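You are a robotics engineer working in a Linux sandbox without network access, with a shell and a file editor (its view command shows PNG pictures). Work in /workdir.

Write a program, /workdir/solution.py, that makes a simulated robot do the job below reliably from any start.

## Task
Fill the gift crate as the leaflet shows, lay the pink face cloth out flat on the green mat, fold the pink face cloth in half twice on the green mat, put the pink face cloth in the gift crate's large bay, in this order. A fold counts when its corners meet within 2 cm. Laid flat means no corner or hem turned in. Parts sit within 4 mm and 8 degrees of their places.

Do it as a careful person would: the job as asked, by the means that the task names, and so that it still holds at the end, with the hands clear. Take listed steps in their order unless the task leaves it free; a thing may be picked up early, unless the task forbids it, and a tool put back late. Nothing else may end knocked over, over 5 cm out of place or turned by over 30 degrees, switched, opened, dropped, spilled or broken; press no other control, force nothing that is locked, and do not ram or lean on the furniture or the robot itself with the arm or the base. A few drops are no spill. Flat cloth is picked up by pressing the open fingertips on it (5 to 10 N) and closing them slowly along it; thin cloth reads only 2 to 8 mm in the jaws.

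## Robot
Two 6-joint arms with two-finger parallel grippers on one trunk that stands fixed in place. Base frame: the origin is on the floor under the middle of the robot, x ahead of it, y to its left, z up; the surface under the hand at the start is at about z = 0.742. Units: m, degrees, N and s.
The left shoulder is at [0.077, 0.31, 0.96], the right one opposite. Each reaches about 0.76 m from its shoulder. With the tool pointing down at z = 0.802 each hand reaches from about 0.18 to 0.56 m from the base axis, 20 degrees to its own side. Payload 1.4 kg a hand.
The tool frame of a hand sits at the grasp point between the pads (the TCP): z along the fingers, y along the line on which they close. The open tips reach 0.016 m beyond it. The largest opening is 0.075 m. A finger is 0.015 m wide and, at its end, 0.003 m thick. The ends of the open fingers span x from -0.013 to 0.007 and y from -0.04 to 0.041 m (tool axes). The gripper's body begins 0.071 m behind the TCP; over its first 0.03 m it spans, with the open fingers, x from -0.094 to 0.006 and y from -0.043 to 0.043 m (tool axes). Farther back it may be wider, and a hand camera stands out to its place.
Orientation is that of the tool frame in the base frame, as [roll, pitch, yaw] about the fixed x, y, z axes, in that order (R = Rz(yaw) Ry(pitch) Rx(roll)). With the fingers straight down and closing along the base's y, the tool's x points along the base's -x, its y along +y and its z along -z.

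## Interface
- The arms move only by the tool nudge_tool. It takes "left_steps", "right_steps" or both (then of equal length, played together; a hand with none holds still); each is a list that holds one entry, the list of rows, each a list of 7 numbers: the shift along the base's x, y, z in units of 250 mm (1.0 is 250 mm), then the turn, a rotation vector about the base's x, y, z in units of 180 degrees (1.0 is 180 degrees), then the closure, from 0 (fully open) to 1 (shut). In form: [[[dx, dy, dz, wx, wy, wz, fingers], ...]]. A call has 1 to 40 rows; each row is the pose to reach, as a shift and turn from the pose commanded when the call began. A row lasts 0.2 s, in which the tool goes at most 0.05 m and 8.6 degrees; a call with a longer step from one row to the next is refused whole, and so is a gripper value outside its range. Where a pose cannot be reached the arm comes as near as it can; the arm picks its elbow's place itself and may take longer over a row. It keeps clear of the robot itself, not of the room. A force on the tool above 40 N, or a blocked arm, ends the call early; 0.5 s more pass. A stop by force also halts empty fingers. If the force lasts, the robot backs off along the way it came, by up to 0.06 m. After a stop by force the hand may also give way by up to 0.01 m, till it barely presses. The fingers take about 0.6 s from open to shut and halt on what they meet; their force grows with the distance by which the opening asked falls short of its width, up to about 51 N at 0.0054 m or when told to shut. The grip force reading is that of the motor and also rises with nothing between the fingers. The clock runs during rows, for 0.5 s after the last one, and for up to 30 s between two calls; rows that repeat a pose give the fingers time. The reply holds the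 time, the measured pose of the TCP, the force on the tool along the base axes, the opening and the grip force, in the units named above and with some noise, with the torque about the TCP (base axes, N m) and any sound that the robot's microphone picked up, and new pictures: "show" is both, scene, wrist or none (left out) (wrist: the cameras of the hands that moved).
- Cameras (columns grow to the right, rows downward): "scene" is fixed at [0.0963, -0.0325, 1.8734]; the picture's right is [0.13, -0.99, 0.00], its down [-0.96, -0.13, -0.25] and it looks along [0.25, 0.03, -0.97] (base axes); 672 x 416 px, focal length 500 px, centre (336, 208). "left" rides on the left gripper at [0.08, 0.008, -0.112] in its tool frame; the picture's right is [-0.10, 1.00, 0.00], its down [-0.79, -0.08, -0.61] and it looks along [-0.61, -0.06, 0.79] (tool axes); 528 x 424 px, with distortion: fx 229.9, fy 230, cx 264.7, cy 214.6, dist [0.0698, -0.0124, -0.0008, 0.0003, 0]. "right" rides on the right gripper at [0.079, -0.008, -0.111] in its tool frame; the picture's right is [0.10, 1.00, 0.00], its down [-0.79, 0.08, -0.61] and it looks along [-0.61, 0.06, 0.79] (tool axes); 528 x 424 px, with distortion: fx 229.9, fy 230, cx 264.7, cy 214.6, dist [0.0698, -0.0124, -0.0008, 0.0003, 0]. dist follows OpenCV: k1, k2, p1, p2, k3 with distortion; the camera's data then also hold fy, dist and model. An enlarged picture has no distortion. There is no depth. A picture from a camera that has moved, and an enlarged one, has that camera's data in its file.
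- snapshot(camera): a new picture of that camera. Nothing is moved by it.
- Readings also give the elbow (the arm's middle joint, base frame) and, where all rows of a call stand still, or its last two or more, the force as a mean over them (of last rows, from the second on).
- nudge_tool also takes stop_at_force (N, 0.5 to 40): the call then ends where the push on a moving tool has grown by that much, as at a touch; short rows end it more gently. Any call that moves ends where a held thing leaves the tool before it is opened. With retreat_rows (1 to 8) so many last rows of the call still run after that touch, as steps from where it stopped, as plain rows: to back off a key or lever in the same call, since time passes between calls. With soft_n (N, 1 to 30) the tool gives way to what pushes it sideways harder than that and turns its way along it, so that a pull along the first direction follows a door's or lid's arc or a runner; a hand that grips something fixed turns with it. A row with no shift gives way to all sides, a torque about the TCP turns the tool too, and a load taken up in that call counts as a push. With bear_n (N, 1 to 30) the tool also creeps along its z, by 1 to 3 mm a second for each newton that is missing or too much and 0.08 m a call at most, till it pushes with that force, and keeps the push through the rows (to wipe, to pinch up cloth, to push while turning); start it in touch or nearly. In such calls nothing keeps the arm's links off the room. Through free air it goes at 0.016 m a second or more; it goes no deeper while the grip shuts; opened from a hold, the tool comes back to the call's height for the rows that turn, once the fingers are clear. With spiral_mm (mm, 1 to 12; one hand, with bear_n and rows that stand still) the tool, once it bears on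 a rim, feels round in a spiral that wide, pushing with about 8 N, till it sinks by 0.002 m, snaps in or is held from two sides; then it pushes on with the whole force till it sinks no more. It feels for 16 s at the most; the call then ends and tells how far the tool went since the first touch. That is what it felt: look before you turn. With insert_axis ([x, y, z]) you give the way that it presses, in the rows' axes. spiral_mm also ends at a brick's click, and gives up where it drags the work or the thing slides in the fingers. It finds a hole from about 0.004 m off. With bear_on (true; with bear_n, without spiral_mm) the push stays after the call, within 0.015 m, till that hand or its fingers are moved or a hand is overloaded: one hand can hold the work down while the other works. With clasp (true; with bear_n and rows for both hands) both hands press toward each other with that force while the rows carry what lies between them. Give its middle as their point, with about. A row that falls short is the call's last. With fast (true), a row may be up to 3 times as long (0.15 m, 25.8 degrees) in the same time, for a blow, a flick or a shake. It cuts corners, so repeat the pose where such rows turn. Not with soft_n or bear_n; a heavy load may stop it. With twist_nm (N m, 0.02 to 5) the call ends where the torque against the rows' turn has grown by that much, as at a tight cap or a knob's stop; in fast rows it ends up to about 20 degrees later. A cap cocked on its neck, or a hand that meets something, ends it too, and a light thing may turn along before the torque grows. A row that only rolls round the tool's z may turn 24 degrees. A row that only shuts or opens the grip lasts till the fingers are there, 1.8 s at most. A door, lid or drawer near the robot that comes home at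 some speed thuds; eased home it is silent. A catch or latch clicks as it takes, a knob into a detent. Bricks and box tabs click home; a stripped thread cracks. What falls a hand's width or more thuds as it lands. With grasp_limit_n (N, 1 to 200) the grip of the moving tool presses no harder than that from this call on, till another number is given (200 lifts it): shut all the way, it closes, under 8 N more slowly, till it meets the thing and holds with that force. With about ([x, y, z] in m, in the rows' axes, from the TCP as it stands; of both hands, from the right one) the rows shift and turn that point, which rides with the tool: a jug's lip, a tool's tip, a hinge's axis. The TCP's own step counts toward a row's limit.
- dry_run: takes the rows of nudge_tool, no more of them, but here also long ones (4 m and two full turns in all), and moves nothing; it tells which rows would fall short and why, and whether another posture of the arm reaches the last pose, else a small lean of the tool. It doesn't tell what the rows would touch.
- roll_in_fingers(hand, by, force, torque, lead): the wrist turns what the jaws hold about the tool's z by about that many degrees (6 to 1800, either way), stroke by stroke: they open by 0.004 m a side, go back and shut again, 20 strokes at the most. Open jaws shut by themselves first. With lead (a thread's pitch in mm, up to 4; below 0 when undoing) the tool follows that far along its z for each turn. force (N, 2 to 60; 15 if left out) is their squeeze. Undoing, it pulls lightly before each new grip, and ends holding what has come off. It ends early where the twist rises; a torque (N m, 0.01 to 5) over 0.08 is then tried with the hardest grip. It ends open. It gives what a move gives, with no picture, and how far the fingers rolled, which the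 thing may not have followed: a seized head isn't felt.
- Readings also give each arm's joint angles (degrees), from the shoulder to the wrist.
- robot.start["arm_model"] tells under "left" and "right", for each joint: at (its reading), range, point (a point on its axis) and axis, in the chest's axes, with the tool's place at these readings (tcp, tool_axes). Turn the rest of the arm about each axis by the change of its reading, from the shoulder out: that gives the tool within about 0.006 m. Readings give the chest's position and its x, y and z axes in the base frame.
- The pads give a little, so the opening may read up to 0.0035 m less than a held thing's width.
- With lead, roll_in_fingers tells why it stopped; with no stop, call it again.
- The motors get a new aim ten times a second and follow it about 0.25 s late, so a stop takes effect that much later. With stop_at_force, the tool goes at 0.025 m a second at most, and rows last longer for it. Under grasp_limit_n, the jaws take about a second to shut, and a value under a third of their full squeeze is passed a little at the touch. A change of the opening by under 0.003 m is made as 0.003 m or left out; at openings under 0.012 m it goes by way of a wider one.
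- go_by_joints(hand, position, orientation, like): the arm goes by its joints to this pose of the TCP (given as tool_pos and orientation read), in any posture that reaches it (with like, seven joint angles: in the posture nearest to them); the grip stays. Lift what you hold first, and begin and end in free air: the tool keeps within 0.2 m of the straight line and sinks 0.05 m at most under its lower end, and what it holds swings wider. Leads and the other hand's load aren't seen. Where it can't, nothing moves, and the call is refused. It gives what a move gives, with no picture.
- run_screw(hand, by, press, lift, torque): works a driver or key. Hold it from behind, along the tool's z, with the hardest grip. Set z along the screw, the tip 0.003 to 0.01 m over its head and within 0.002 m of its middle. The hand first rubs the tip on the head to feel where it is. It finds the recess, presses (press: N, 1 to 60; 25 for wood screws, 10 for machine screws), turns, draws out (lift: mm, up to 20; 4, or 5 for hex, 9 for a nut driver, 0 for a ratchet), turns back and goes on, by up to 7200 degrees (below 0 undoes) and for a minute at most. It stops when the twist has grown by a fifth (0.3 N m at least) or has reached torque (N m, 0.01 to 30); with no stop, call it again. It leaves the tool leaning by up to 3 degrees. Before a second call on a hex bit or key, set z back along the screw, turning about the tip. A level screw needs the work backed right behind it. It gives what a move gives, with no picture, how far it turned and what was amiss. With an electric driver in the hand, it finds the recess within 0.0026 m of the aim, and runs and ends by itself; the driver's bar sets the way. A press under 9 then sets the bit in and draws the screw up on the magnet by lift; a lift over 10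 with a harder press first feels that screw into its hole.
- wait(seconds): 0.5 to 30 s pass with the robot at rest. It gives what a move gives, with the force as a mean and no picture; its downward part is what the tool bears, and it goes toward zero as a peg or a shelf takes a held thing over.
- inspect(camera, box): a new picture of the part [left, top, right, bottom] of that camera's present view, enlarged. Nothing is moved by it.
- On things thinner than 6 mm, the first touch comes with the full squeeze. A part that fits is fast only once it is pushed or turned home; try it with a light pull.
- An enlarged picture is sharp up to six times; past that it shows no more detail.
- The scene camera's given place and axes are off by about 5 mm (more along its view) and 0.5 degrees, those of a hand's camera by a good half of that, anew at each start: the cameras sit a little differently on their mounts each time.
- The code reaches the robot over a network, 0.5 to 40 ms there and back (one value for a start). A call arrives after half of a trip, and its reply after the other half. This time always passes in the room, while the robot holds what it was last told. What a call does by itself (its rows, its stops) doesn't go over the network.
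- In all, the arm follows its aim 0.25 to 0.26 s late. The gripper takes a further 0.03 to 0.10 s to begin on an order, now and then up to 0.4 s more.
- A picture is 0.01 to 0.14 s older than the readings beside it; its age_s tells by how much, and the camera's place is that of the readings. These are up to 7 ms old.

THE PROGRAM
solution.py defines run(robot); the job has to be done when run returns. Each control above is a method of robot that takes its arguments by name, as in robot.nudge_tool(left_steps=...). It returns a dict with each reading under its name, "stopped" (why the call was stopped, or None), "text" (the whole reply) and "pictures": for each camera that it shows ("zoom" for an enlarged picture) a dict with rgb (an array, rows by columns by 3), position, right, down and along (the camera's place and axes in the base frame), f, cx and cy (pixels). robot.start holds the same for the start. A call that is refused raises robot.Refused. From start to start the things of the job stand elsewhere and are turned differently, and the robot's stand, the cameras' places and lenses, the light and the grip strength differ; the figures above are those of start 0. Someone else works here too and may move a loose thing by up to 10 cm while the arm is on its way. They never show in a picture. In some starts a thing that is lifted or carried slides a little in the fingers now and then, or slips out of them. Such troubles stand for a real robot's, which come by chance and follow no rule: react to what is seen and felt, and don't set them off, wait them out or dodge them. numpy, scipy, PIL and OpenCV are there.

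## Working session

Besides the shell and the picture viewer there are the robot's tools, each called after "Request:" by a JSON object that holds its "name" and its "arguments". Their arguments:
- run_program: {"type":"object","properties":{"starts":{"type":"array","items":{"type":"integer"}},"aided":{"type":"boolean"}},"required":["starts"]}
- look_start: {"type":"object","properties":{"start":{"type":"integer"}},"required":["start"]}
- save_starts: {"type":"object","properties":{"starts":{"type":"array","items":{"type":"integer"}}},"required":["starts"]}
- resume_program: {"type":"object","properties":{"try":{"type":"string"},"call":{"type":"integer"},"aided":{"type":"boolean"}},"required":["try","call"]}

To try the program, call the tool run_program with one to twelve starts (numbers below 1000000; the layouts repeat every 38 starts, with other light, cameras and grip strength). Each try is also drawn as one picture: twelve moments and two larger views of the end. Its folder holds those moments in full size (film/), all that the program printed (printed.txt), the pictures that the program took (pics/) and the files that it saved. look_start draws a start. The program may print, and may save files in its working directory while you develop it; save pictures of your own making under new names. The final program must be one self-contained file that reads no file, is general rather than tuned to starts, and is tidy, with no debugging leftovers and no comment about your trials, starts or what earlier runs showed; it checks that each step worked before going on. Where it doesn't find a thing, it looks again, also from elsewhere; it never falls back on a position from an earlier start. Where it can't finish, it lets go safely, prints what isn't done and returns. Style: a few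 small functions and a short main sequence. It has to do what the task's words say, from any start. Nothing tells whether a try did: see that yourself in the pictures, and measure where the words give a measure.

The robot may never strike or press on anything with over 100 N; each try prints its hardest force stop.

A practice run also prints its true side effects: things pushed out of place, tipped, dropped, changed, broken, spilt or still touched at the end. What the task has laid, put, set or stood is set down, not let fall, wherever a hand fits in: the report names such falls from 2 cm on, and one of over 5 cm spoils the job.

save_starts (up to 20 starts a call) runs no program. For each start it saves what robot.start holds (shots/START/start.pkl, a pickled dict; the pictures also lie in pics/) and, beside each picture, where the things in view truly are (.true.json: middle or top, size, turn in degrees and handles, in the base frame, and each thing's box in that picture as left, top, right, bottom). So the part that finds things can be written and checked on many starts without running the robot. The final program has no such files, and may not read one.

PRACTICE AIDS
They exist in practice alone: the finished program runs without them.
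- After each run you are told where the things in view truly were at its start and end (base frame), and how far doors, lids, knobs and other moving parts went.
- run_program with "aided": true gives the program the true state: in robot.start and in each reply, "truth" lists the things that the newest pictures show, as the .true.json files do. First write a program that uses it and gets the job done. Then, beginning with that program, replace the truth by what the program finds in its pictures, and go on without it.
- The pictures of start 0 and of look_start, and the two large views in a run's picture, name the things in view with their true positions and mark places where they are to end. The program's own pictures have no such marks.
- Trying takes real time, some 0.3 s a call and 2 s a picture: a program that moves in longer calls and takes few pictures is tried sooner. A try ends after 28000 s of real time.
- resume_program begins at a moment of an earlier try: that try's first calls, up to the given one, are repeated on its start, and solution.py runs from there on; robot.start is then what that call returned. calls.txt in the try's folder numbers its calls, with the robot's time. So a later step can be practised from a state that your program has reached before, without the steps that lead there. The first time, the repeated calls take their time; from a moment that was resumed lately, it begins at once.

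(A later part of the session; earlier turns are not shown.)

```bash
cd /workdir && cat src/h_cloth.py; cat dev/c2.py; cat dev/dbg.py
```

```text
# ---------------------------------------------------------------- seeing the cloth

CLOTH, LAYER, STEP = 0.26, 0.005, 0.002  # its side, its thickness, and the grid on which it is mapped


def cloth_evidence(rig, view, points, z):
    """1 where a view shows cloth at points of a level plane, -1 where it shows mat, table or crate, else 0."""
    tints, seen = from_above(view, points, z)
    beside = np.maximum(is_table(tints), is_wood(tints)) * (rig.off_mat(points) > -0.01)
    return seen * (is_pink(tints) - np.maximum(is_green(tints), beside))


@dataclass
class Corner:
    """A corner that lies bare on the mat, the way from it into the cloth, and how clearly it shows."""
    place: np.ndarray
    inward: np.ndarray
    score: float


class Cloth:
    """The cloth's outline as several views show it, and how surely each place is cloth."""

    def __init__(self, rig, views, layers, around):
        self.points = grid(around, 0.34, STEP)
        sights = np.array([cloth_evidence(rig, view, self.points, z)
                           for view in views for z in (MAT_Z + 0.002, MAT_Z + LAYER * layers)])
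        self.evidence = np.float32(sights.sum(0) / np.maximum(abs(sights).sum(0), 3))
        mask = cv2.morphologyEx(np.uint8((sights.min(0) > -0.3) & (self.evidence > 0.3)), cv2.MORPH_OPEN, disc(1))
        found = max(cv2.findContours(mask, cv2.RETR_EXTERNAL, cv2.CHAIN_APPROX_NONE)[0], key=cv2.contourArea,
                    default=np.zeros((1, 1, 2), np.int32))
        self.mask = cv2.drawContours(0 * mask, [found], 0, 1, -1)
        self.outline = self.points[found[:, 0, 1], found[:, 0, 0]]
        self.area, self.middle = self.mask.sum() * STEP ** 2, self.points[self.mask > 0].mean(0)

    def bare_corners(self):
        """The places that look most like a right-angled corner lying flat."""
        around, directions, scores = grid(np.zeros(2), 0.04, STEP), np.arange(0, 360, 7.5), []
        weight = (length(around) > 0.002) * (length(around) < 0.04) / (length(around) + 0.004)
        for direction in directions:
            off = wrap(bearing(np.moveaxis(around, -1, 0)) - direction)
            sectors = [(1, -38, 0), (1, 0, 38), (-1, -100, -54), (-1, 54, 100)]
            kernels = [sign * weight * (off >= low) * (off <= high) for sign, low, high in sectors] + [-weight * (abs(off) > 100)]
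            fits = [cv2.filter2D(self.evidence, -1, np.float32(kernel / abs(kernel.sum()))) for kernel in kernels]
            scores.append((2 * np.mean(fits, 0) + np.min(fits, 0)) / 3)
        best, direction = np.max(scores, 0) * cv2.dilate(self.mask, disc(2)), directions[np.argmax(scores, 0)]
        peaks = (best == ndimage.maximum_filter(best, 15)) & (best > 0.3)
        corners = [Corner(*found) for found in zip(self.points[peaks], heading(direction[peaks]).T, best[peaks])]
        return sorted(corners, key=lambda corner: -corner.score)[:8]

    def frame(self, yaw):
        """The outline's own corners, taken as a rectangle turned about so: near right, far right, far left, near left."""
        turned = cv2.minAreaRect(np.float32(self.outline))[2]
        diagonals = rectangle((2, 2), yaw=yaw + wrap(turned - yaw, 90))
        reach = self.outline @ diagonals.T
        return np.array([self.outline[column > column.max() - 0.0015].mean(0) for column in reach.T]) + diagonals * STEP / 2

    def is_flat(self):
        """Whether it lies open, with no corner or hem turned in."""
        corners = self.frame(0)
        sides = length(corners - np.roll(corners, 1, 0))
        return sides.min() > CLOTH - 0.02 and length(corners[:2] - corners[2:]).min() > 1.414 * CLOTH - 0.016 and (
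            self.area > 0.94 * CLOTH ** 2)

    def has_moved(self, rig, views):
        """Whether these views show the mat where the cloth was."""
        inner = self.points[cv2.erode(self.mask, disc(3)) > 0]
        return any((cloth_evidence(rig, view, inner, MAT_Z + 0.003) < -0.5).sum() * STEP ** 2 > 3e-4 for view in views)


def see_cloth(rig, layers, expected):
    """Look at the cloth with all the cameras: within these corners, and again where it reaches beyond them."""
    for _ in range(3):
        views, middle = [], expected.mean(0)
        frame = at(expected + 0.025 * np.sign(expected - middle), MAT_Z)
        for arm in sorted(rig.arms, key=lambda arm: length(arm.position[:2] - middle)):
            rig.park(rig.other(arm))
            views += [rig.look(arm.name) for _ in tour(rig, arm, frame, 2, apart=55)]
        rig.park(arm)
        views.append(rig.look("scene", at(rectangle((0.5, 0.5), middle), MAT_Z)))
        cloth = Cloth(rig, views, layers, middle)
        note_cloth(rig, cloth, views)
        if cloth.area < 0.15 * CLOTH ** 2:
            expected = rig.mat_corners()
        elif (abs(cloth.outline - middle) < abs(expected - middle).max(0) + 0.045).all():
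            return cloth
        else:
            expected = cloth.frame(0)
    raise Trouble("the cloth was not found")
def cloth_only(robot):
    rig=Rig(Spy(robot)); find_mat(rig); rig.look('scene'); bench=Bench(rig)
    bench.crate=Crate(at(rig.on_mat(-0.025,-0.325),RIM_Z),spin(rig.mat_yaw))
    for p in bench.parts: p.position=bench.crate.place(p.place); bench.seated.append(p)
    return rig,bench
def run(robot):
    rig,bench=cloth_only(robot); where=rectangle((0.25,0.3),rig.mat)
    for i in range(3):
        cloth=see_cloth(rig,1,where)
        if cloth.is_flat(): break
        spread(bench,cloth); where=rectangle((CLOTH,CLOTH),folding_place(rig))
    else: return
    save_state(rig,'flat',bench,cloth); q=cloth.frame(0)
    if not fold_toward_robot(bench,cloth): return
    cloth=see_cloth(rig,2,np.array([q[0],(q[0]+q[1])/2,(q[2]+q[3])/2,q[3]])); save_state(rig,'fold1',bench,cloth); q=cloth.frame(0)
    if not fold_to_the_right(bench,cloth): return
    cloth=see_cloth(rig,4,np.array([q[0],q[1],(q[1]+q[2])/2,(q[0]+q[3])/2])); save_state(rig,'fold2',bench,cloth)
    put_in_bay(bench,cloth)
    see_cloth(rig,4,rectangle((0.14,0.14),bench.crate.place(at(BAY,0))[:2]))

# ---- DEV helpers
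import pickle, os
np.set_printoptions(precision=4, suppress=True, linewidth=200)
KEEP_VIEWS=False
def log(*a):
    with open('log.txt','a') as f: print(*a, file=f)
def mm(v): return (np.asarray(v)*1000).round(1).tolist()
def truth(r,name):
    for t in r.get('truth',[]):
        if t['name']==name: return t
class Spy:
    def __init__(s,robot): s.r=robot; s.start=robot.start; s.Refused=robot.Refused; s.n=0; s.last=robot.start; s.T={}; s.note(robot.start); s.clock=0
    def odd(s,k,r):
        t=[l for l in r.get('text','').split('\n') if any(w in l for w in ('short','reach','clear','limit','sound','thud','left the'))]
        if t: log('  TEXT',s.n,k,' | '.join(t)[:400])
    def note(s,r):
        for t in r.get('truth',[]): s.T[t['name']]=t
    def __getattr__(s,k):
        def f(**kw):
            s.n+=1; r=getattr(s.r,k)(**kw); s.last=r; s.note(r); s.odd(k,r); s.clock=r.get('clock',s.clock); return r
        return f
class _P(pickle.Pickler):
    def persistent_id(s,o):
        if isinstance(o,type) and globals().get(o.__name__) is o and o.__module__==Rig.__module__: return o.__name__
        if isinstance(o,type(log)) and globals().get(o.__name__) is o: return o.__name__
        if isinstance(o,Spy): return 'None'
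class _U(pickle.Unpickler):
    def persistent_load(s,k): return globals().get(k)
def dump(o,path):
    with open(path,'wb') as f: _P(f).dump(o)
def undump(path):
    with open(path,'rb') as f: return _U(f).load()
def save_state(rig,name,*extra):
    dump((rig,extra),f'{name}.pkl'); log('STATE',name,'call',rig.robot.n)
def shot(rig,tag,top=0.85):
    P=np.concatenate([at(rig.mat_corners(),z) for z in (MAT_Z,top)])
    v=rig.picture('scene',rig.box('scene',P)); rig.nshot=getattr(rig,'nshot',0)+1
    cv2.imwrite(f's{rig.nshot:02d}_{tag}.png',v.rgb[:,:,::-1].astype(np.uint8)); t=rig.robot.T.get('pink face cloth')
    if t: log('  film',tag,t['lies_open'],t['top_z'],offs(t))
    return t
def brief(rig,tag,arms=None):
    log(tag,(rig.robot.last.get('stopped') or '')[:70] if 'touch' not in tag else '',*[f"{a.name[0]} {mi(rig.pose(a)[0]+TIP*rig.pose(a)[1][:,2])} f{mi(a.force/1000)} gap{a.gap*1000:.1f}" for a in arms or rig.arms])
def note(rig,text,view=None,part=None):
    r=rig.robot; out=f'{r.n:3d} {r.clock:5.0f} {text}'
    t=part and isinstance(r,Spy) and r.T.get(part.name)
    if t and part.position is not None and view is not None:
        off=rig.mat-np.array(r.T['green mat']['top'][:2]); out+=f" err {mm(part.position+part.axes[:,2]*part.size[2]/2-np.array(t['centre'])-np.r_[off,0])} tilt {t['tilt']}"
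    if part is not None and hasattr(part,'fit'): out+=f' fit {part.fit.seen.mean():.1f}/{part.fit.share:.2f}'
    log(out)
    if view is not None and getattr(rig,'last_saved',None)!=r.n:
        rig.last_saved=r.n; im=np.ascontiguousarray(view.rgb[:,:,::-1]).astype(np.uint8)
        if part is not None and part.position is not None:
            for p in view.project(part.outline(view)[::2,0]):
                if abs(p).max()<5000: cv2.circle(im,tuple(np.rint(p*16).astype(int)),10,(0,255,0),-1,cv2.LINE_AA,4)
        cv2.imwrite(f'v{r.n:03d}_{text.split()[0].strip("?")}.jpg',im)
        if KEEP_VIEWS: dump((replace(view,rgb=view.rgb.astype(np.uint8)),part and replace(part),rig.mat,dict(r.T),[(rig.pose(a),a.gap) for a in rig.arms]),f'v{r.n:03d}.pkl')
def film(rig,tag):
    shot(rig,tag,0.95)
def note_cloth(rig,cl,views):
    r=rig.robot; t=r.T.get('pink face cloth'); q=cl.frame(rig.mat_yaw)
    out=f'{r.n:3d} {r.clock:5.0f} CLOTH {cl.area/CLOTH**2:.3f} {'FLAT' if cl.is_flat() else ''} {mi(length(q-np.roll(q,-1,0)))} {mi(length(q[:2]-q[2:]))} mid {mi(cl.middle-rig.mat)}'
    im=cv2.resize(cv2.cvtColor(np.uint8((cl.evidence+1)*60),cv2.COLOR_GRAY2BGR),None,fx=2,fy=2); px=lambda p:(np.asarray(p)-cl.points[0,0])/STEP*2+0.5
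    P=cv2.resize(np.float32(cl.points),None,fx=2,fy=2); acc=[(v.sample(v.rgb,v.project(at(P,0.747))),v.shows(v.project(at(P,0.747)))) for v in views[:-1]]
    im=np.ascontiguousarray((sum(a*s[...,None] for a,s in acc)/np.maximum(sum(s*1. for a,s in acc),1)[...,None])[:,:,::-1].astype(np.uint8))
    for p in px(cl.outline)[::2]: cv2.circle(im,tuple(np.rint(p).astype(int)),0,(255,255,0))
    for p in px(q): cv2.circle(im,tuple(np.rint(p).astype(int)),3,(0,255,0),1)
    if t:
        c=np.array(t['own_corners'])[:,:2]+true_off(rig); d=length(c[:,None]-c[None]); out+=f" | open {t['lies_open']} top {t['top_z']} {offs(t)}"
        for p in px(c): cv2.circle(im,tuple(np.rint(p).astype(int)),2,(0,0,255),-1)
    m=px(cl.middle).astype(int).clip(190,490); cv2.imwrite(f'c{r.n:03d}.png',np.ascontiguousarray(im[m[1]-190:m[1]+190,m[0]-190:m[0]+190].transpose(1,0,2)[::-1,::-1])); log(out)
    dump((rig.mat,[replace(v,rgb=v.rgb.astype(np.uint8)) for v in views],dict(r.T)),f'c{r.n:03d}.pkl')
def true_off(rig):
    if not hasattr(rig,'off'): rig.off=rig.mat-(np.array([t for t in rig.robot.start['truth'] if t['name']=='green mat'][0]['top'][:2]) if any(t['name']=='green mat' for t in rig.robot.start.get('truth',[])) else np.array(rig.robot.T['green mat']['top'][:2]))
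    return rig.off

def mi(v): return str(np.rint(np.asarray(v)*1000).astype(int).tolist()).replace(' ','')
def offs(t):
    c=np.array(t['own_corners'])[:,:2]; d=length(c[:,None]-c[None])
    if t['lies_open']>0.7: return 'd '+mi(d[np.triu_indices(4,1)])
    return f"30{mi(c[3]-c[0])} 21{mi(c[2]-c[1])} 01{mi(c[0]-c[1])} 32{mi(c[3]-c[2])} c1{mi(c[1])}"+(f' MAX {d.max()*1000:.0f}' if d.max()<0.1 else '')
```

```bash
cd /workdir && cat src/a_geometry.py src/b_view.py src/c_arm.py
```

```text
"""Fill the gift crate, then spread the face cloth, fold it twice and lay it in the crate's large bay."""
import itertools
from dataclasses import dataclass, field, replace

import cv2
import numpy as np
from scipy import ndimage
from scipy.optimize import least_squares
from scipy.spatial.transform import Rotation

TABLE_Z, MAT_Z = 0.740, 0.742
MAT_SIZE = np.array([0.38, 0.41])
UP = np.array([0.0, 0.0, 1.0])
TIP = 0.016  # from the grasp point to the fingertips
OPEN = 0.075


class Trouble(Exception):
    """A step cannot be finished."""


# ---------------------------------------------------------------- geometry

def rot(vector):
    return cv2.Rodrigues(np.asarray(vector, float))[0]


def rotvec(matrix):
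    return Rotation.from_matrix(matrix).as_rotvec()


def spin(degrees):
    return rot(np.radians(degrees) * UP)


def unit(v):
    return v / (np.linalg.norm(v, axis=-1, keepdims=True) + 1e-12)


def length(v):
    return np.linalg.norm(v, axis=-1)


def wrap(degrees, period=360.0):
    return (degrees + period / 2) % period - period / 2


def bearing(v):
    return np.degrees(np.arctan2(v[1], v[0]))


def heading(degrees):
    return np.array([np.cos(np.radians(degrees)), np.sin(np.radians(degrees))])


def level(axes):
    return spin(bearing(axes[:, 0]))


def at(xy, z):
    """Points of the plane at height z."""
    xy = np.asarray(xy, float)[..., :2]
    return np.concatenate([xy, np.broadcast_to(z, xy.shape[:-1])[..., None]], -1)


def fingers_down(yaw, lean=0.0):
    """Tool axes with the jaws level, the camera behind as seen along yaw, and the fingers leaning ahead."""
    return spin(yaw) @ rot([0, -np.radians(lean), 0]) @ np.diag([-1.0, 1.0, -1.0])


def rectangle(size, centre=(0, 0), yaw=0.0):
    """Corners, counterclockwise."""
    return np.array([[-1, -1], [1, -1], [1, 1], [-1, 1]]) * np.asarray(size) / 2 @ spin(yaw)[:2, :2].T + centre


def polyline(corners, count, closed=True):
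    """Points along the sides of a polygon, each with its direction: an array (n, 2, 3)."""
    ends = np.roll(corners, -1, 0) if closed else corners[1:]
    steps = (np.arange(count)[:, None] + 1) / (count + 1)
    return np.concatenate([np.stack([a + steps * (b - a), np.tile(unit(b - a), (count, 1))], 1)
                           for a, b in zip(corners, ends)])


def ring(centre, radius, count, first=0.0, last=360.0):
    """Points of a level circle, counterclockwise, each with its direction."""
    a = np.radians(first + (last - first) * (np.arange(count) + 0.5) / count)
    out = np.stack([np.cos(a), np.sin(a), 0 * a], 1)
    return np.stack([centre + radius * out, np.cross(UP, out)], 1)


def placed(edges, position, axes):
    moved = edges @ axes.T
    moved[:, 0] += position
    return moved


# ---------------------------------------------------------------- pictures

@dataclass
class View:
    """A picture without distortion, its camera's pose, the colour of the table, and a mask of what is hidden."""
    rgb: np.ndarray
    position: np.ndarray
    axes: np.ndarray
    f: float
    centre: np.ndarray
    white: np.ndarray = None
    hidden: np.ndarray = None

    def project(self, points):
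        local = (np.asarray(points) - self.position) @ self.axes
        return self.centre + self.f * local[..., :2] / np.maximum(local[..., 2:], 1e-3)

    def rays(self, pixels):
        return at((np.asarray(pixels) - self.centre) / self.f, 1.0) @ self.axes.T

    def on_plane(self, pixels, z):
        rays = self.rays(pixels)
        return self.position + rays * (z - self.position[2]) / np.minimum(rays[..., 2:], -1e-3)

    def sample(self, image, pixels):
        """The image's values at these pixels, of any shape."""
        flat = np.clip(pixels.reshape(-1, 2), -9, 9999).astype(np.float32)
        rows = np.resize(flat, (-(-len(flat) // 512), 512, 2))
        values = cv2.remap(image, rows, None, cv2.INTER_LINEAR, borderMode=cv2.BORDER_REPLICATE)
        return values.reshape(-1, *image.shape[2:])[:len(flat)].reshape(*pixels.shape[:-1], *image.shape[2:])

    def shows(self, pixels):
        inside = ((pixels > 1) & (pixels < np.array(self.rgb.shape[1::-1]) - 2)).all(-1)
        return inside & (self.sample(self.hidden, pixels) == 0)

    def tint(self, rgb):
        """Log red/green, log blue/green and log brightness, all relative to the table."""
        return log_colour(rgb) - self.white

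    def shifted(self, twist, pivot):
        turn = rot(twist[3:])
        return replace(self, position=pivot + twist[:3] + turn @ (self.position - pivot), axes=turn @ self.axes)

    def covered(self, pieces, margin):
        """A mask of what these convex bodies cover, grown by margin pixels."""
        mask = np.zeros(self.rgb.shape[:2], np.uint8)
        for piece in pieces:
            if ((piece - self.position) @ self.axes[:, 2]).max() > 0:
                cv2.fillConvexPoly(mask, cv2.convexHull(np.int32(self.project(piece).clip(-9000, 9000).round())), 1)
        return cv2.dilate(mask, disc(margin))

    def without(self, pieces):
        return replace(self, hidden=self.hidden | self.covered(pieces, self.f / 100))


def disc(radius):
    return cv2.getStructuringElement(cv2.MORPH_ELLIPSE, (2 * int(radius) + 1,) * 2)


def log_colour(rgb):
    r, g, b = np.moveaxis(np.log(np.maximum(rgb, 0) + 4), -1, 0)
    return np.stack([r - g, b - g, g], -1)


def table_white(rgb, last):
    """The colour of the table: the bright, nearly grey part of a picture. Without one, the last known tint."""
    colour = log_colour(rgb[::4, ::4]).reshape(-1, 3)
    reach = 0.2 if last is None else 0.09
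    tint = np.array([0.05, -0.11]) if last is None else last[:2]
    grey = colour[(length(colour[:, :2] - tint) < reach) & (colour[:, 2] > np.percentile(colour[:, 2], 60))
                  & (colour[:, 2] > 4.4) & (colour[:, 2] < 5.5)]
    if len(grey) > 0.04 * len(colour):
        return np.median(grey, 0)
    return np.r_[tint, 5.0 if last is None else last[2]]


def ramp(value, zero, one):
    return np.clip((value - zero) / (one - zero), 0, 1)


def has_hue(c, low, high):
    """How surely a tint is coloured, with a hue in this range: 0 is yellowish green, 90 is red, -135 is blue."""
    hue = np.degrees(np.arctan2(c[..., 0], -c[..., 1]))
    return ramp(length(c[..., :2]), 0.1, 0.18) * ramp(hue, low - 3, low + 3) * ramp(hue, high + 3, high - 3)


def is_green(c):
    return ramp(c[..., 0], -0.1, -0.2) * ramp(c[..., 1], 0.12, 0.04)


def is_pink(c):
    return has_hue(c, 76, 125)


def is_yellow(c):
    return has_hue(c, -2, 21)


def is_wood(c):
    return has_hue(c, 20, 40)


def is_brown(c):
    return has_hue(c, 35, 68) * ramp(c[..., 2], -0.25, -0.45)


def is_blue(c):
    return has_hue(c, -170, -112)


def is_black(c):
    return ramp(length(c[..., :2]), 0.3, 0.2) * ramp(c[..., 2], -0.7, -1.0)


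def is_table(c):
    return ramp(length(c[..., :2]), 0.16, 0.1) * ramp(c[..., 2], -0.9, -0.6)


def is_ground(c):
    return np.maximum(is_table(c), is_green(c))


@dataclass
class Fit:
    """Parameters that lay an outline on a picture's edges."""
    x: np.ndarray
    information: np.ndarray
    seen: np.ndarray
    met: np.ndarray
    score: float

    @property
    def share(self):
        return self.met.sum() / max(self.seen.sum(), 1)


def edge_profiles(view, pixels, normals, reach, judge):
    """How much each place along each normal looks like the wanted edge: (n, 2 * reach + 1)."""
    steps = np.arange(-reach - 4, reach + 5)
    line = pixels[:, None] + steps[:, None] * normals[:, None]
    side = normals[:, None, ::-1] * [1, -1]
    rgb = np.mean([view.sample(view.rgb, line + k * side) for k in (-2, -1, 0, 1, 2)], 0)
    rgb = ndimage.gaussian_filter1d(rgb, 0.7, axis=1)
    inside, outside = rgb[:, :-8], rgb[:, 8:]
    slope = length(rgb[:, 5:-3] - rgb[:, 3:-5]) / length(inside + outside + 20)
    visible = view.shows(line)
    visible = visible[:, :-8] & visible[:, 8:]
    return slope * judge(view.tint(inside), view.tint(outside)) * visible, visible[:, reach]


def fit_outline(view, outline, doubt, judge, contrast=0.03):
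    """Lay outline(x) on the picture's edges, for x of about zero with the covariance doubt.

    outline(x) gives pairs of pixels, a point and its neighbour along the edge, with the inside to the left.
    judge(inside, outside) weighs an edge by the colours on its sides.
    """
    root, size = np.linalg.cholesky(doubt), len(doubt)
    inverse = np.linalg.inv(root)

    def linearise(z):
        pairs = outline(root @ z)
        normals = outward_normals(pairs)
        slopes = [((outline(root @ (z + 0.01 * e))[:, 0] - pairs[:, 0]) * normals).sum(1) * 100 for e in np.eye(size)]
        return pairs[:, 0], normals, np.array(slopes).T

    def refined(z):
        for reach in (6, 4, 3):
            pixels, normals, slopes = linearise(z)
            strength, seen = edge_profiles(view, pixels, normals, reach, judge)
            peak = (strength * (1 - 0.4 * np.linspace(-1, 1, 2 * reach + 1) ** 2))[:, 1:-1].argmax(1) + 1
            before, best, after = (strength[np.arange(len(peak)), peak + k] for k in (-1, 0, 1))
            offset = peak - reach + np.clip((after - before) / (4 * best - 2 * (after + before) + 1e-9), -1, 1)
            trust = ramp(best, 0.4 * contrast, contrast) * (best >= 0.9 * np.maximum(before, after))
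            step = np.zeros(size)
            for _ in range(6):
                miss = offset - slopes @ step
                weight = trust / (1 + (miss / (reach / 4)) ** 2) ** 2
                information = slopes.T @ (weight[:, None] * slopes) / 2
                step = np.linalg.solve(information + np.eye(size), slopes.T @ (weight * offset) / 2 - z)
            z = z + step
        score = (trust / (1 + miss ** 2)).sum() / max(seen.sum(), 1) - 0.003 * z @ z
        return Fit(root @ z, inverse.T @ information @ inverse, seen, seen & (trust > 0.5) & (abs(miss) < 1.5), score)

    pixels, normals, slopes = linearise(np.zeros(size))
    usable = view.shows(pixels)
    if not usable.any():
        return Fit(np.zeros(size), np.zeros((size, size)), usable, usable, 0.0)
    reach = int(np.clip(3 * np.percentile(length(slopes[usable]), 80), 6, 90))
    strength = np.tanh(edge_profiles(view, pixels, normals, reach, judge)[0] / (2 * contrast))
    starts = [np.zeros(size)] + [search_profiles(strength, slopes, spread) for spread in (0.7, 1.3)]
    return max(map(refined, starts), key=lambda fit: fit.score * fit.seen.sum() ** 0.5)


def search_profiles(strength, slopes, spread):
    """The parameters (in standard deviations) under which most points lie on edges, by a narrowing random search."""
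    random = np.random.default_rng(0)
    count, size = slopes.shape
    reach = strength.shape[1] // 2
    live = strength.max(1) > 0.2
    if live.sum() < 3:
        return np.zeros(size)
    every = 1 + live.sum() // 200
    strength, slopes = strength[live][::every], slopes[live][::every]
    tries = random.normal(size=(3000, size)) * spread
    for blur in np.geomspace(max(reach * spread / 8, 1.2), 0.8, 8):
        wide = ndimage.gaussian_filter1d(ndimage.maximum_filter1d(strength, 2 * int(blur) + 1), blur / 2)
        wide[:, [0, -1]] = 0
        index = np.clip(np.rint(tries @ slopes.T).astype(int) + reach, 0, 2 * reach)
        score = wide[np.arange(len(wide)), index].sum(1) - 0.004 * len(wide) * (tries ** 2).sum(1)
        best = tries[np.argsort(-score)[:100]]
        jitter = np.linalg.inv(np.eye(size) * 4 + slopes.T @ slopes / len(slopes) * size / blur ** 2)
        tries = np.concatenate([best, np.repeat(best, 14, 0) + random.multivariate_normal(np.zeros(size), jitter, 1400)])
    return best[0]


def pixel_pairs(view, edges):
    return view.project(np.stack([edges[:, 0], edges[:, 0] + 0.001 * edges[:, 1]], 1))


def outward_normals(pairs):
    return unit(pairs[:, 1] - pairs[:, 0])[:, ::-1] * [-1, 1]


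# ---------------------------------------------------------------- arms

JOINTS = [0, 1, 3, 4, 5, 6]  # the third reading belongs to no joint
UPPER_ARM, FOREARM, WRIST, HAND, HAND_OFFSET, ELBOW_STRAIGHT = 0.2638, 0.2522, 0.0743, 0.165, 0.0441, 13.6
CAMERA = np.array([0.08, 0.0, -0.112])
FINGER_EDGE = np.array([[0.0056, 0.0080, -0.012], [0.0056, 0.0055, 0.002], [0.0056, 0.0030, 0.016],
                        [0.0056, 0.0006, 0.016], [-0.0018, -0.0002, 0.016], [-0.022, 0.0007, 0.0]])
FINGER_BASE = np.array([[0.0056, 0.024, -0.05], [0.0056, 0.027, -0.065], [0.0056, 0.0, -0.065], [-0.08, 0.0, -0.05]])
PALM = np.array(list(itertools.product((-0.094, 0.006), (-0.048, 0.048), (-0.06, -0.15))))


def both_fingers(points, gap):
    one = points + [0, gap / 2, 0]
    return one, one * [1, -1, 1]


def hand_points(position, turn, opening=OPEN):
    """Points on a hand at this pose, and how far the hand reaches round each."""
    corners = np.r_[FINGER_EDGE[[4, 2, 0]], FINGER_BASE[[1, 3]], FINGER_EDGE[5:]]
    finger = np.r_[corners, polyline(corners, 3)[:, 0]]
    points = np.r_[np.linspace(CAMERA, [0.115, 0, -0.16], 3), np.linspace([-0.044, 0, -0.11], [-0.044, 0, -0.24], 3),
                   np.concatenate(both_fingers(finger, opening)), [[0.042, 0, -0.07]],
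                   PALM[::2], polyline(PALM[[0, 4, 6, 2]], 4)[:, 0]]
    return position + points @ turn.T, np.r_[[0.022] * 3, [0.04] * 3, np.zeros(len(points) - 6)]


class Arm:
    """Kinematics and the latest readings of one arm."""

    def __init__(self, name, start):
        model, chest = start["arm_model"][name], np.array(start["chest position"])
        self.name, self.side = name, 1 if name == "left" else -1
        self.zero, self.limits = np.array(model["at"]), np.array(model["range"])
        self.points, self.axes = np.array(model["point"]) + chest, np.array(model["axis"], float)
        self.home = np.array(model["tcp"]) + chest, np.array(model["tool_axes"]).T
        self.base = at(self.points[0], self.points[1, 2])
        self.opening = OPEN
        self.finger_fits = [(np.zeros(3), np.eye(3) / 0.003 ** 2)]
        self.read(start)
        camera = start["pictures"][name]
        self.mount = (self.turn.T @ (camera["position"] - self.position),
                      self.turn.T @ np.stack([camera["right"], camera["down"], camera["along"]], 1))

    def read(self, reply):
        self.position = np.array(reply[self.name + "_tool_pos"])
        self.turn = Rotation.from_euler("xyz", reply[self.name + "_orientation"], degrees=True).as_matrix()
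        self.joints = np.array(reply[self.name + "_joint angles"])
        self.gap = reply[self.name + "_finger_gap"]
        self.force = np.array(reply.get(self.name + "_mean force", reply[self.name + "_ft_force"]))

    @property
    def finger_offset(self):
        """Where the fingers are seen by the hand's camera, against where they should be (tool axes)."""
        return np.linalg.solve(sum(w for _, w in self.finger_fits), sum(w @ x for x, w in self.finger_fits))

    def forward(self, joints):
        """The tool's position and axes, and a point and the axis of each joint."""
        turn, shift, lines = np.eye(3), np.zeros(3), []
        for i in JOINTS:
            lines.append((turn @ self.points[i] + shift, turn @ self.axes[i]))
            step = rot(self.axes[i] * np.radians(joints[i] - self.zero[i]))
            turn, shift = turn @ step, shift + turn @ (self.points[i] - step @ self.points[i])
        return turn @ self.home[0] + shift, turn @ self.home[1], lines

    def inverse(self, position, turn):
        """Joint angles for a pose; beyond reach the elbow's angle falls below straight."""
        along = turn[:, 2]
        wrist = position - HAND * along - HAND_OFFSET * turn[:, 0] - self.base
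        out = unit(at(wrist, 0.0))
        pitch = np.arctan2(along @ out, along[2]) % (2 * np.pi)
        r, h = wrist @ out - 0.02 - WRIST * np.sin(pitch), wrist[2] - WRIST * np.cos(pitch)
        cosine = np.clip((r * r + h * h - UPPER_ARM ** 2 - FOREARM ** 2) / (2 * UPPER_ARM * FOREARM), -1, None)
        bend = np.arccos(min(cosine, 1))
        shoulder = np.degrees(np.arctan2(r, h) - np.arctan2(FOREARM * np.sin(bend), UPPER_ARM + FOREARM * np.cos(bend)))
        elbow = np.degrees(bend) + ELBOW_STRAIGHT - 60 * max(cosine - 1, 0)
        yaw_axis = np.cos(pitch) * out - np.sin(pitch) * UP
        roll = np.degrees(np.arctan2(np.cross(yaw_axis, turn[:, 0]) @ along, yaw_axis @ turn[:, 0]))
        swing = np.degrees(np.arcsin(np.clip(along @ np.cross(UP, out), -1, 1)))
        return np.array([-self.side * bearing(out), shoulder, 0, elbow, np.degrees(pitch) - shoulder - elbow,
                         90 + self.side * swing, -self.side * roll])

    def slack(self, position, turn):
        """Degrees left to the nearest joint limit or to a stretched elbow; below zero the pose is out of reach."""
        joints = self.inverse(position, turn)
        room = np.minimum(joints - self.limits[:, 0], self.limits[:, 1] - joints)[JOINTS]
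        return min(room.min(), (joints[3] - ELBOW_STRAIGHT - 6) / 2)

    def within_reach(self, position, turn):
        """This pose, or where it is too far, the same place of the fingertips with the tool leaning outward."""
        tips, axis = position + TIP * turn[:, 2], np.cross(unit(at(position - self.base, 0.0)), UP)
        for tilt in np.radians(np.arange(0, 40, 0.5)):
            leaning = rot(tilt * axis) @ turn
            joints = self.inverse(tips - TIP * leaning[:, 2], leaning)
            if joints[3] > ELBOW_STRAIGHT + 7 and joints[4] < self.limits[4, 1] - 1.5:
                return tips - TIP * leaning[:, 2], leaning
        return position, turn

    def outward(self, xy):
        return bearing(np.asarray(xy)[:2] - self.base[:2])

    def distance(self, xy):
        return length(np.asarray(xy)[:2] - self.base[:2])


def twist_columns(lines, pivot):
    return np.array([np.r_[np.cross(axis, pivot - point), axis] for point, axis in lines]).T


@dataclass
class Stance:
    """How the unknown errors move one camera in one posture. Twists are a shift of the pivot and a turn."""
    camera: str
    joints: np.ndarray
    shared: np.ndarray
    own: np.ndarray
    play: np.ndarray

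    @staticmethod
    def of(camera, pivot, arm=None, joints=np.zeros(7)):
        slide = np.eye(6)[:, :2] * 0.012
        shared = np.c_[slide, twist_columns([([0.4, 0, MAT_Z], UP)], pivot) * 0.02]
        if arm is None:
            return Stance(camera, joints, shared, np.diag([0.006] * 3 + [0.009] * 3), np.diag([1e-4] * 6))
        _, turn, lines = arm.forward(joints)
        jacobian = twist_columns(lines, pivot)
        mount = np.kron(np.diag([0.007, 0.03]), turn)
        return Stance(camera, joints, shared, np.c_[mount, jacobian * 0.025, np.eye(6)[:, :3] * 0.003],
                      jacobian * np.radians([0.35, 0.35, 0.45, 0.6, 0.7, 0.9]))

    def covariance(self, other):
        common = self.shared @ other.shared.T
        if self.camera != other.camera:
            return common
        apart = length(self.joints - other.joints)
        alike = 1.5 * np.exp(-0.5 * (apart / 60) ** 2) + 0.25 * np.exp(-apart / 6)
        return common + self.own @ other.own.T + alike * self.play @ other.play.T


class Calibration:
    """Learns from pictures of known things how far the cameras are from where they are read (a Gaussian process)."""

    def __init__(self):
        self.records, self.gram, self.weights = [], np.zeros((0, 0)), np.zeros(0)

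    def cross(self, stance):
        blocks = [stance.covariance(old) @ root.T for old, root, _ in self.records]
        return np.concatenate(blocks, 1) if blocks else np.zeros((6, 0))

    def twist(self, stance):
        return self.cross(stance) @ self.weights

    def doubt(self, stance):
        cross = self.cross(stance)
        known = cross @ np.linalg.solve(self.gram, cross.T)
        return stance.covariance(stance) - known + 0.06 * stance.play @ stance.play.T + 1e-8 * np.eye(6)

    def learn(self, stance, correction, information):
        """Take in a fit that corrected twist(stance), made with doubt(stance) as its prior."""
        values, vectors = np.linalg.eigh(information)
        root = (vectors * np.sqrt(np.maximum(values, 1.0))).T
        measured = root @ self.twist(stance) + root @ correction + np.linalg.solve(
            root.T, np.linalg.solve(self.doubt(stance), correction))
        cross = root @ self.cross(stance)
        own = root @ (stance.covariance(stance) + 0.03 * stance.play @ stance.play.T) @ root.T + np.eye(6)
        self.gram = np.block([[self.gram, cross.T], [cross, own]])
        self.records.append((stance, root, measured))
        self.weights = np.linalg.solve(self.gram, np.concatenate([m for _, _, m in self.records]))
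```

```bash
cd /workdir && cat src/d_rig.py
```

```text
# ---------------------------------------------------------------- moving and looking

SAFE_Z = 0.835  # above everything that stands on the table within reach


@dataclass
class Goal:
    """A pose of a tool and an opening of its fingers; what is left out stays as it is."""
    position: np.ndarray = None
    turn: np.ndarray = None
    opening: float = None


def lowest(position, turn):
    """Height of the lowest point of a hand."""
    points, radii = hand_points(position, turn)
    return (points[:, 2] - radii).min()


def off_stand(position, turn, opening=OPEN):
    """How far a hand at this read pose keeps from the plate that the arms stand on."""
    points, radii = hand_points(position, turn, opening)
    beyond = np.stack([points[:, 0] - 0.162, abs(points[:, 1]) - 0.45, points[:, 2] - 0.855], 1)
    return (length(np.maximum(beyond, 0)) + np.minimum(beyond.max(1), 0) - radii).min()


def in_steps(paths, shift_limit, turn_limit):
    """Paths of poses and openings, by hand, cut into steps that are no longer than this and keep time."""
    rows = {arm: path[:1] for arm, path in paths.items()}
    for stops in list(zip(*paths.values()))[1:]:
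        legs = {arm: (rows[arm][-1], stop[0] - rows[arm][-1][0], rotvec(stop[1] @ rows[arm][-1][1].T), stop[2])
                for arm, stop in zip(paths, stops)}
        count = int(np.ceil(max(max(length(shift) / shift_limit, length(turn) / turn_limit, 1e-3)
                                for _, shift, turn, _ in legs.values())))
        for arm, ((position, axes, opening), shift, turn, wanted) in legs.items():
            rows[arm] += [(position + t * shift, rot(t * turn) @ axes, opening + t * (wanted - opening))
                          for t in np.arange(1, count + 1) / count]
    return rows


def mat_edge(inside, outside):
    return is_green(inside) * is_table(outside)


def finger_edge(inside, _outside):
    return ramp(length(inside[..., :2] - [-0.03, 0.1]), 0.25, 0.15) * ramp(inside[..., 2], -0.4, -0.7)


class Rig:
    """The robot, moved and seen in true coordinates."""

    def __init__(self, robot):
        self.robot = robot
        self.left, self.right = self.arms = [Arm(name, robot.start) for name in ("left", "right")]
        self.frames = {name: [0, 0, *picture["rgb"].shape[1::-1]] for name, picture in robot.start["pictures"].items()}
        self.whites, self.wide = {}, {}
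        self.calibration = Calibration()
        self.mat, self.mat_yaw = None, 0.0

    def other(self, arm):
        return self.right if arm is self.left else self.left

    def call(self, control, **arguments):
        reply = getattr(self.robot, control)(**arguments)
        for arm in self.arms:
            arm.read(reply)
        return reply

    def corrected(self, arm, position, turn, joints):
        twist = self.calibration.twist(Stance.of(arm.name, position, arm, joints))
        true_turn = rot(twist[3:]) @ turn
        return position + twist[:3] + true_turn @ arm.finger_offset, true_turn

    def pose(self, arm):
        """The true position and axes of a tool."""
        return self.corrected(arm, arm.position, arm.turn, arm.joints)

    def reading(self, arm, position, turn):
        """The pose that is read when the tool truly has this one."""
        read, read_turn = position, turn
        for _ in range(2):
            true, true_turn = self.corrected(arm, read, read_turn, arm.inverse(read, read_turn))
            read, read_turn = read + position - true, turn @ true_turn.T @ read_turn
        return read, read_turn

    def slack(self, arm, position, turn):
        return arm.slack(*self.reading(arm, position, turn))

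    def play(self, rows, **options):
        """Send rows of read poses and openings, by hand. Returns why the motion stopped early, or None."""
        origins = {arm: (arm.position, arm.turn) for arm in rows}
        for first in range(0, len(next(iter(rows.values()))), 40):
            steps = {}
            for arm, path in rows.items():
                (position, turn), part = origins[arm], path[first:first + 40]
                steps[arm.name + "_steps"] = [[[*((p - position) / 0.25).tolist(), *(rotvec(t @ turn.T) / np.pi).tolist(),
                                                float(np.clip(1 - o / OPEN, 0, 1))] for p, t, o in part]]
                origins[arm], arm.opening = part[-1][:2], part[-1][2]
            stopped = self.call("nudge_tool", **steps, **options)["stopped"]
            if stopped:
                return stopped
        return None

    def through(self, paths, speed=0.2, rest=0, **options):
        """Move in straight lines through read poses and openings, all hands in step, at up to speed (m/s)."""
        rows = in_steps({arm: [(arm.position, arm.turn, arm.opening), *path] for arm, path in paths.items()},
                        0.2 * speed, min(0.13, speed))
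        rows = in_steps({arm: path[:1] + [(*arm.within_reach(p, t), o) for p, t, o in path[1:]]
                         for arm, path in rows.items()}, 0.048, 0.145)
        stopped = self.play({arm: path[1:] + path[-1:] * rest for arm, path in rows.items()}, **options)
        if not stopped and any(length(arm.position - path[-1][0]) > 0.025 for arm, path in rows.items()):
            return "the hand did not get there"
        return stopped

    def move(self, goals, speed=0.2, **options):
        """Move in straight lines through each hand's list of goals."""
        paths = {}
        for arm, wanted in goals.items():
            (position, turn), opening, paths[arm] = self.pose(arm), arm.opening, []
            for goal in wanted:
                position = position if goal.position is None else np.asarray(goal.position, float)
                turn = turn if goal.turn is None else goal.turn
                opening = opening if goal.opening is None else goal.opening
                paths[arm].append((*self.reading(arm, position, turn), opening))
        return self.through(paths, speed, **options)

    def go(self, arm, position=None, turn=None, opening=None, speed=0.2, **options):
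        return self.move({arm: [Goal(position, turn, opening)]}, speed, **options)

    def shift(self, arm, by, speed=0.1, **options):
        return self.through({arm: [(arm.position + by, arm.turn, arm.opening)]}, speed, **options)

    def settle(self, goals, within=0.0015, speed=0.1):
        """Go to a pose with each hand, and again while friction leaves one short of it."""
        for _ in range(3):
            stopped = self.move({arm: [goal] for arm, goal in goals.items()}, speed)
            if stopped or all(length(self.pose(arm)[0] - goal.position) < within for arm, goal in goals.items()):
                return stopped
        return None

    def fingers(self, arm, opening, rows=2, **options):
        steps = [(arm.position, arm.turn, arm.opening + (opening - arm.opening) * (i + 1) / rows) for i in range(rows)]
        return self.play({arm: steps + steps[-1:]}, **options)

    def off_leaflets(self, points):
        """How far these points keep from where leaflets may lean behind the mat."""
        return 0.195 + 0.35 * (points[..., 2] - TABLE_Z) - (points[..., :2] - self.mat) @ heading(self.mat_yaw)

    def in_the_clear(self, arm, position, turn, floor):
        """A read pose raised above floor, and the same drawn back from the leaflets."""
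        raised = position + UP * max(floor - lowest(position, turn), 0)
        for _ in range(15):
            raised = raised + UP * 0.01 * (off_stand(raised, turn) < 0.012)
        points, radii = hand_points(raised, turn)
        back = 0 if self.mat is None else max((radii - self.off_leaflets(points)).max(), 0)
        return raised, raised - back * at(heading(arm.outward(position)), 0)

    def travel(self, arm, position, turn, opening=None, floor=SAFE_Z, speed=0.22):
        """Go by the joints, with the hand above floor and clear of the leaflets between the two ends."""
        opening = arm.opening if opening is None else opening
        end = self.reading(arm, np.asarray(position, float), turn)
        out, back = self.in_the_clear(arm, arm.position, arm.turn, floor), self.in_the_clear(arm, *end, floor)
        first, last = arm.inverse(out[1], arm.turn), arm.inverse(back[1], end[1])
        path = [(p, arm.turn, arm.opening) for p in out]
        for t in np.linspace(0, 1, int(abs(last - first).max() / 14) + 2)[1:-1]:
            p, axes, _ = arm.forward(first + t * (last - first))
            path.append((self.in_the_clear(arm, p, axes, floor)[1], axes, opening))
        path += [(p, end[1], opening) for p in (back[1], back[0], end[0])]
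        before = [arm.position] + [p for p, _, _ in path]
        path = [stop for stop, p in zip(path[:-1], before) if length(stop[0] - p) > 0.003] + path[-1:]
        return self.through({arm: path}, speed)

    def park(self, arm):
        """Take a hand out of the other's way."""
        position, turn = arm.base + [0.17, arm.side * 0.24, 0.02], fingers_down(arm.side * 55)
        if length(arm.position - position) > 0.04:
            self.travel(arm, position, turn, OPEN, floor=0.9)

    def picture(self, camera, box):
        """A picture with the camera's pose as it is read."""
        data = self.robot.inspect(camera=camera, box=[int(round(b)) for b in box])["pictures"]["zoom"]
        view = View(data["rgb"].astype(np.float32), np.array(data["position"]),
                    np.stack([data["right"], data["down"], data["along"]], 1), data["f"],
                    np.array([data["cx"], data["cy"]]), hidden=np.zeros(data["rgb"].shape[:2], np.uint8))
        if box == self.frames[camera]:
            self.whites[camera] = table_white(view.rgb, self.whites.get(camera))
            self.wide[camera] = view.f, view.centre
        view.white = self.whites[camera]
        return view

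    def look(self, camera, at_points=None):
        """A view by a camera, the whole or enlarged on some points, with its pose refined on the mat's edges."""
        arm = next((arm for arm in self.arms if arm.name == camera), None)
        if arm is not None:
            self.call("wait", seconds=0.5)
        pivot = arm.position if arm else np.array([0.1, 0.0, 1.8])
        stance = Stance.of(camera, pivot, arm, arm.joints) if arm else Stance.of(camera, pivot)
        view = self.picture(camera, self.frames[camera] if at_points is None else self.box(camera, at_points))
        if arm is not None:
            view = self.without_hand(arm, view)
        if self.mat is not None:
            edges, twist = polyline(at(self.mat_corners(), MAT_Z), 70), self.calibration.twist(stance)
            fit = fit_outline(view.shifted(twist, pivot), lambda x: pixel_pairs(view.shifted(twist + x, pivot), edges),
                              self.calibration.doubt(stance), mat_edge)
            if fit.met.sum() >= 15 and fit.share > 0.25:
                self.calibration.learn(stance, fit.x, fit.information)
        return view.shifted(self.calibration.twist(stance), pivot)

    def box(self, camera, points):
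        """The part of a camera's picture in which these points lie."""
        arm = next((arm for arm in self.arms if arm.name == camera), None)
        if arm is None:
            position, axes = self.scene_pose
        else:
            position, turn = self.pose(arm)
            position = position + turn @ (arm.mount[0] - arm.finger_offset)
            axes = turn @ arm.mount[1]
        pixels = View(None, position, axes, *self.wide[camera]).project(points)
        size = np.array(self.frames[camera][2:])
        half = np.minimum((np.ptp(pixels, axis=0) / 2 + 6).clip(size / 12), size / 2)
        middle = np.clip((pixels.max(0) + pixels.min(0)) / 2, half, size - half)
        return [*(middle - half), *(middle + half)]

    def without_hand(self, arm, view):
        """Mask the hand in its own camera's picture, and measure where the open fingers are."""
        if len(arm.finger_fits) < 5 and arm.gap > OPEN - 0.001:
            one, two = both_fingers(FINGER_EDGE, OPEN)
            edges = np.r_[polyline(one, 7, False), polyline(two[::-1], 7, False)]
            fit = fit_outline(view, lambda x: pixel_pairs(view, placed(edges, arm.position + arm.turn @ x, arm.turn)),
                              np.eye(3) * 0.003 ** 2, finger_edge)
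            if fit.met.sum() > 0.6 * len(edges):
                arm.finger_fits.append((fit.x, fit.information))
        pieces = (*both_fingers(np.r_[FINGER_EDGE, FINGER_BASE], arm.gap), PALM)
        return view.without([arm.position + (piece + arm.finger_offset) @ arm.turn.T for piece in pieces])

    def mat_corners(self):
        return rectangle(MAT_SIZE, self.mat, self.mat_yaw)

    def off_mat(self, points):
        """How far these points lie outside the mat."""
        return (abs((points[..., :2] - self.mat) @ spin(self.mat_yaw)[:2, :2]) - MAT_SIZE / 2).max(-1)

    def on_mat(self, x, y):
        """A place given from the mat's middle along its sides."""
        return self.mat + spin(self.mat_yaw)[:2, :2] @ [x, y]


def grid(centre, half, step):
    """Points of a level square grid: rows go along y and columns along x."""
    ticks = np.arange(-half, half + step / 2, step)
    return np.stack(np.meshgrid(ticks, ticks), -1) + centre[:2]


def from_above(view, points, z):
    """The tints that a view shows at points of a level plane, and whether it shows them."""
    pixels = view.project(at(points, z))
    return view.tint(view.sample(view.rgb, pixels)), view.shows(pixels)


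def best_match(evidence, points, size, yaws, border=0.0, is_round=False):
    """Where a rectangle or a disc best covers the evidence on a grid, with none in its border: score, place, yaw."""
    step, found = points[0, 1, 0] - points[0, 0, 0], []
    around = grid(np.zeros(2), step * np.ceil((length(size) / 2 + border) / step), step)
    for yaw in yaws:
        beyond = length(around) - size[0] / 2 if is_round else (abs(around @ spin(yaw)[:2, :2]) - np.divide(size, 2)).max(-1)
        inside, outside = ramp(beyond, step / 2, -step / 2), (beyond > border / 3) & (beyond < border)
        kernel = np.float32(inside / inside.sum() - outside / max(outside.sum(), 1))
        score = cv2.GaussianBlur(cv2.filter2D(np.float32(evidence), -1, kernel), (0, 0), 0.7)
        found.append((score.max() - 1e-5 * abs(yaw), np.unravel_index(score.argmax(), score.shape), yaw))
    score, cell, yaw = max(found)
    return score, points[cell], yaw


def find_mat(rig):
    """Find the green mat, by the fixed camera and the hands' cameras."""
    points = grid(np.array([0.45, 0.0]), 0.7, 0.005)
    for attempt in range(3):
        evidence = 0
        for camera, trust in (("scene", 1.0), ("left", 0.2), ("right", 0.2)):
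            view = rig.look(camera)
            colours, seen = from_above(view, points, MAT_Z)
            evidence += trust * seen * (is_green(colours) - is_table(colours))
            if camera == "scene":
                rig.scene_pose = view.position, view.axes
        score, place, yaw = best_match(evidence, points, MAT_SIZE, np.arange(-30, 30.1, 1.5))
        if score > (0.45 if attempt == 0 else 0.2):
            rig.mat, rig.mat_yaw = place, yaw
            return
        for arm in rig.arms:
            rig.travel(arm, arm.base + [0.22, arm.side * (0.2 - 0.3 * attempt), 0.03],
                       fingers_down(arm.side * 15 * (1 - 3 * attempt)))
    raise Trouble("the green mat was not found")


def clear_of_room(rig, position, turn):
    """Whether a hand keeps above the things on the table, and off the robot's stand and the leaflets."""
    points, radii = hand_points(position, turn)
    return (lowest(position, turn) > SAFE_Z and off_stand(position, turn) > 0.025 and points[:, 0].min() > 0.1
            and (rig.off_leaflets(points) > radii).all())


def viewpoints(rig, arm, points, distances=(0.26, 0.32, 0.38, 0.44, 0.5, 0.56)):
    """Poses from which a hand's camera shows these points past its fingers, best first, each with its yaw."""
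    middle, found = points.mean(0), []
    for yaw, lean, distance in itertools.product(arm.outward(middle) + np.arange(-105, 106, 15), (-12, 0, 12, 24, 36), distances):
        turn = fingers_down(yaw, lean)
        axes = turn @ arm.mount[1]
        sight = axes @ unit(np.array([0, -0.46, 1]))
        eye = middle - distance * sight
        position = eye - turn @ arm.mount[0]
        if arm.slack(position, turn) < 7 or not clear_of_room(rig, position, turn):
            continue
        local = (points - eye) @ axes
        u, v = local[:, :2].T / local[:, 2]
        margin = np.minimum(np.minimum(1.05 - abs(u), v + 0.88), np.clip(0.8 * (abs(u) - 0.35), 0, 0.5) - 0.12 - v)
        over_stand = points[:, 0] + (eye[0] - points[:, 0]) * (0.89 - points[:, 2]) / (eye[2] - points[:, 2]) - 0.17
        missed = np.minimum(np.minimum(margin, 3 * over_stand), 0).mean()
        effort = abs(arm.inverse(position, turn) - arm.joints).max() / 400
        found.append((30 * missed - distance - sight[2] - effort, yaw, position, turn))
    return [pose[1:] for pose in sorted(found, key=lambda pose: -pose[0])]


def tour(rig, arm, points, count, apart=40, **options):
    """Take a hand's camera to places, some degrees apart, from which it sees these points."""
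    used = []
    for yaw, position, turn in viewpoints(rig, arm, points, **options):
        if len(used) < count and all(abs(wrap(yaw - old)) >= apart for old in used):
            used.append(yaw)
            rig.travel(arm, position, turn)
            yield
```

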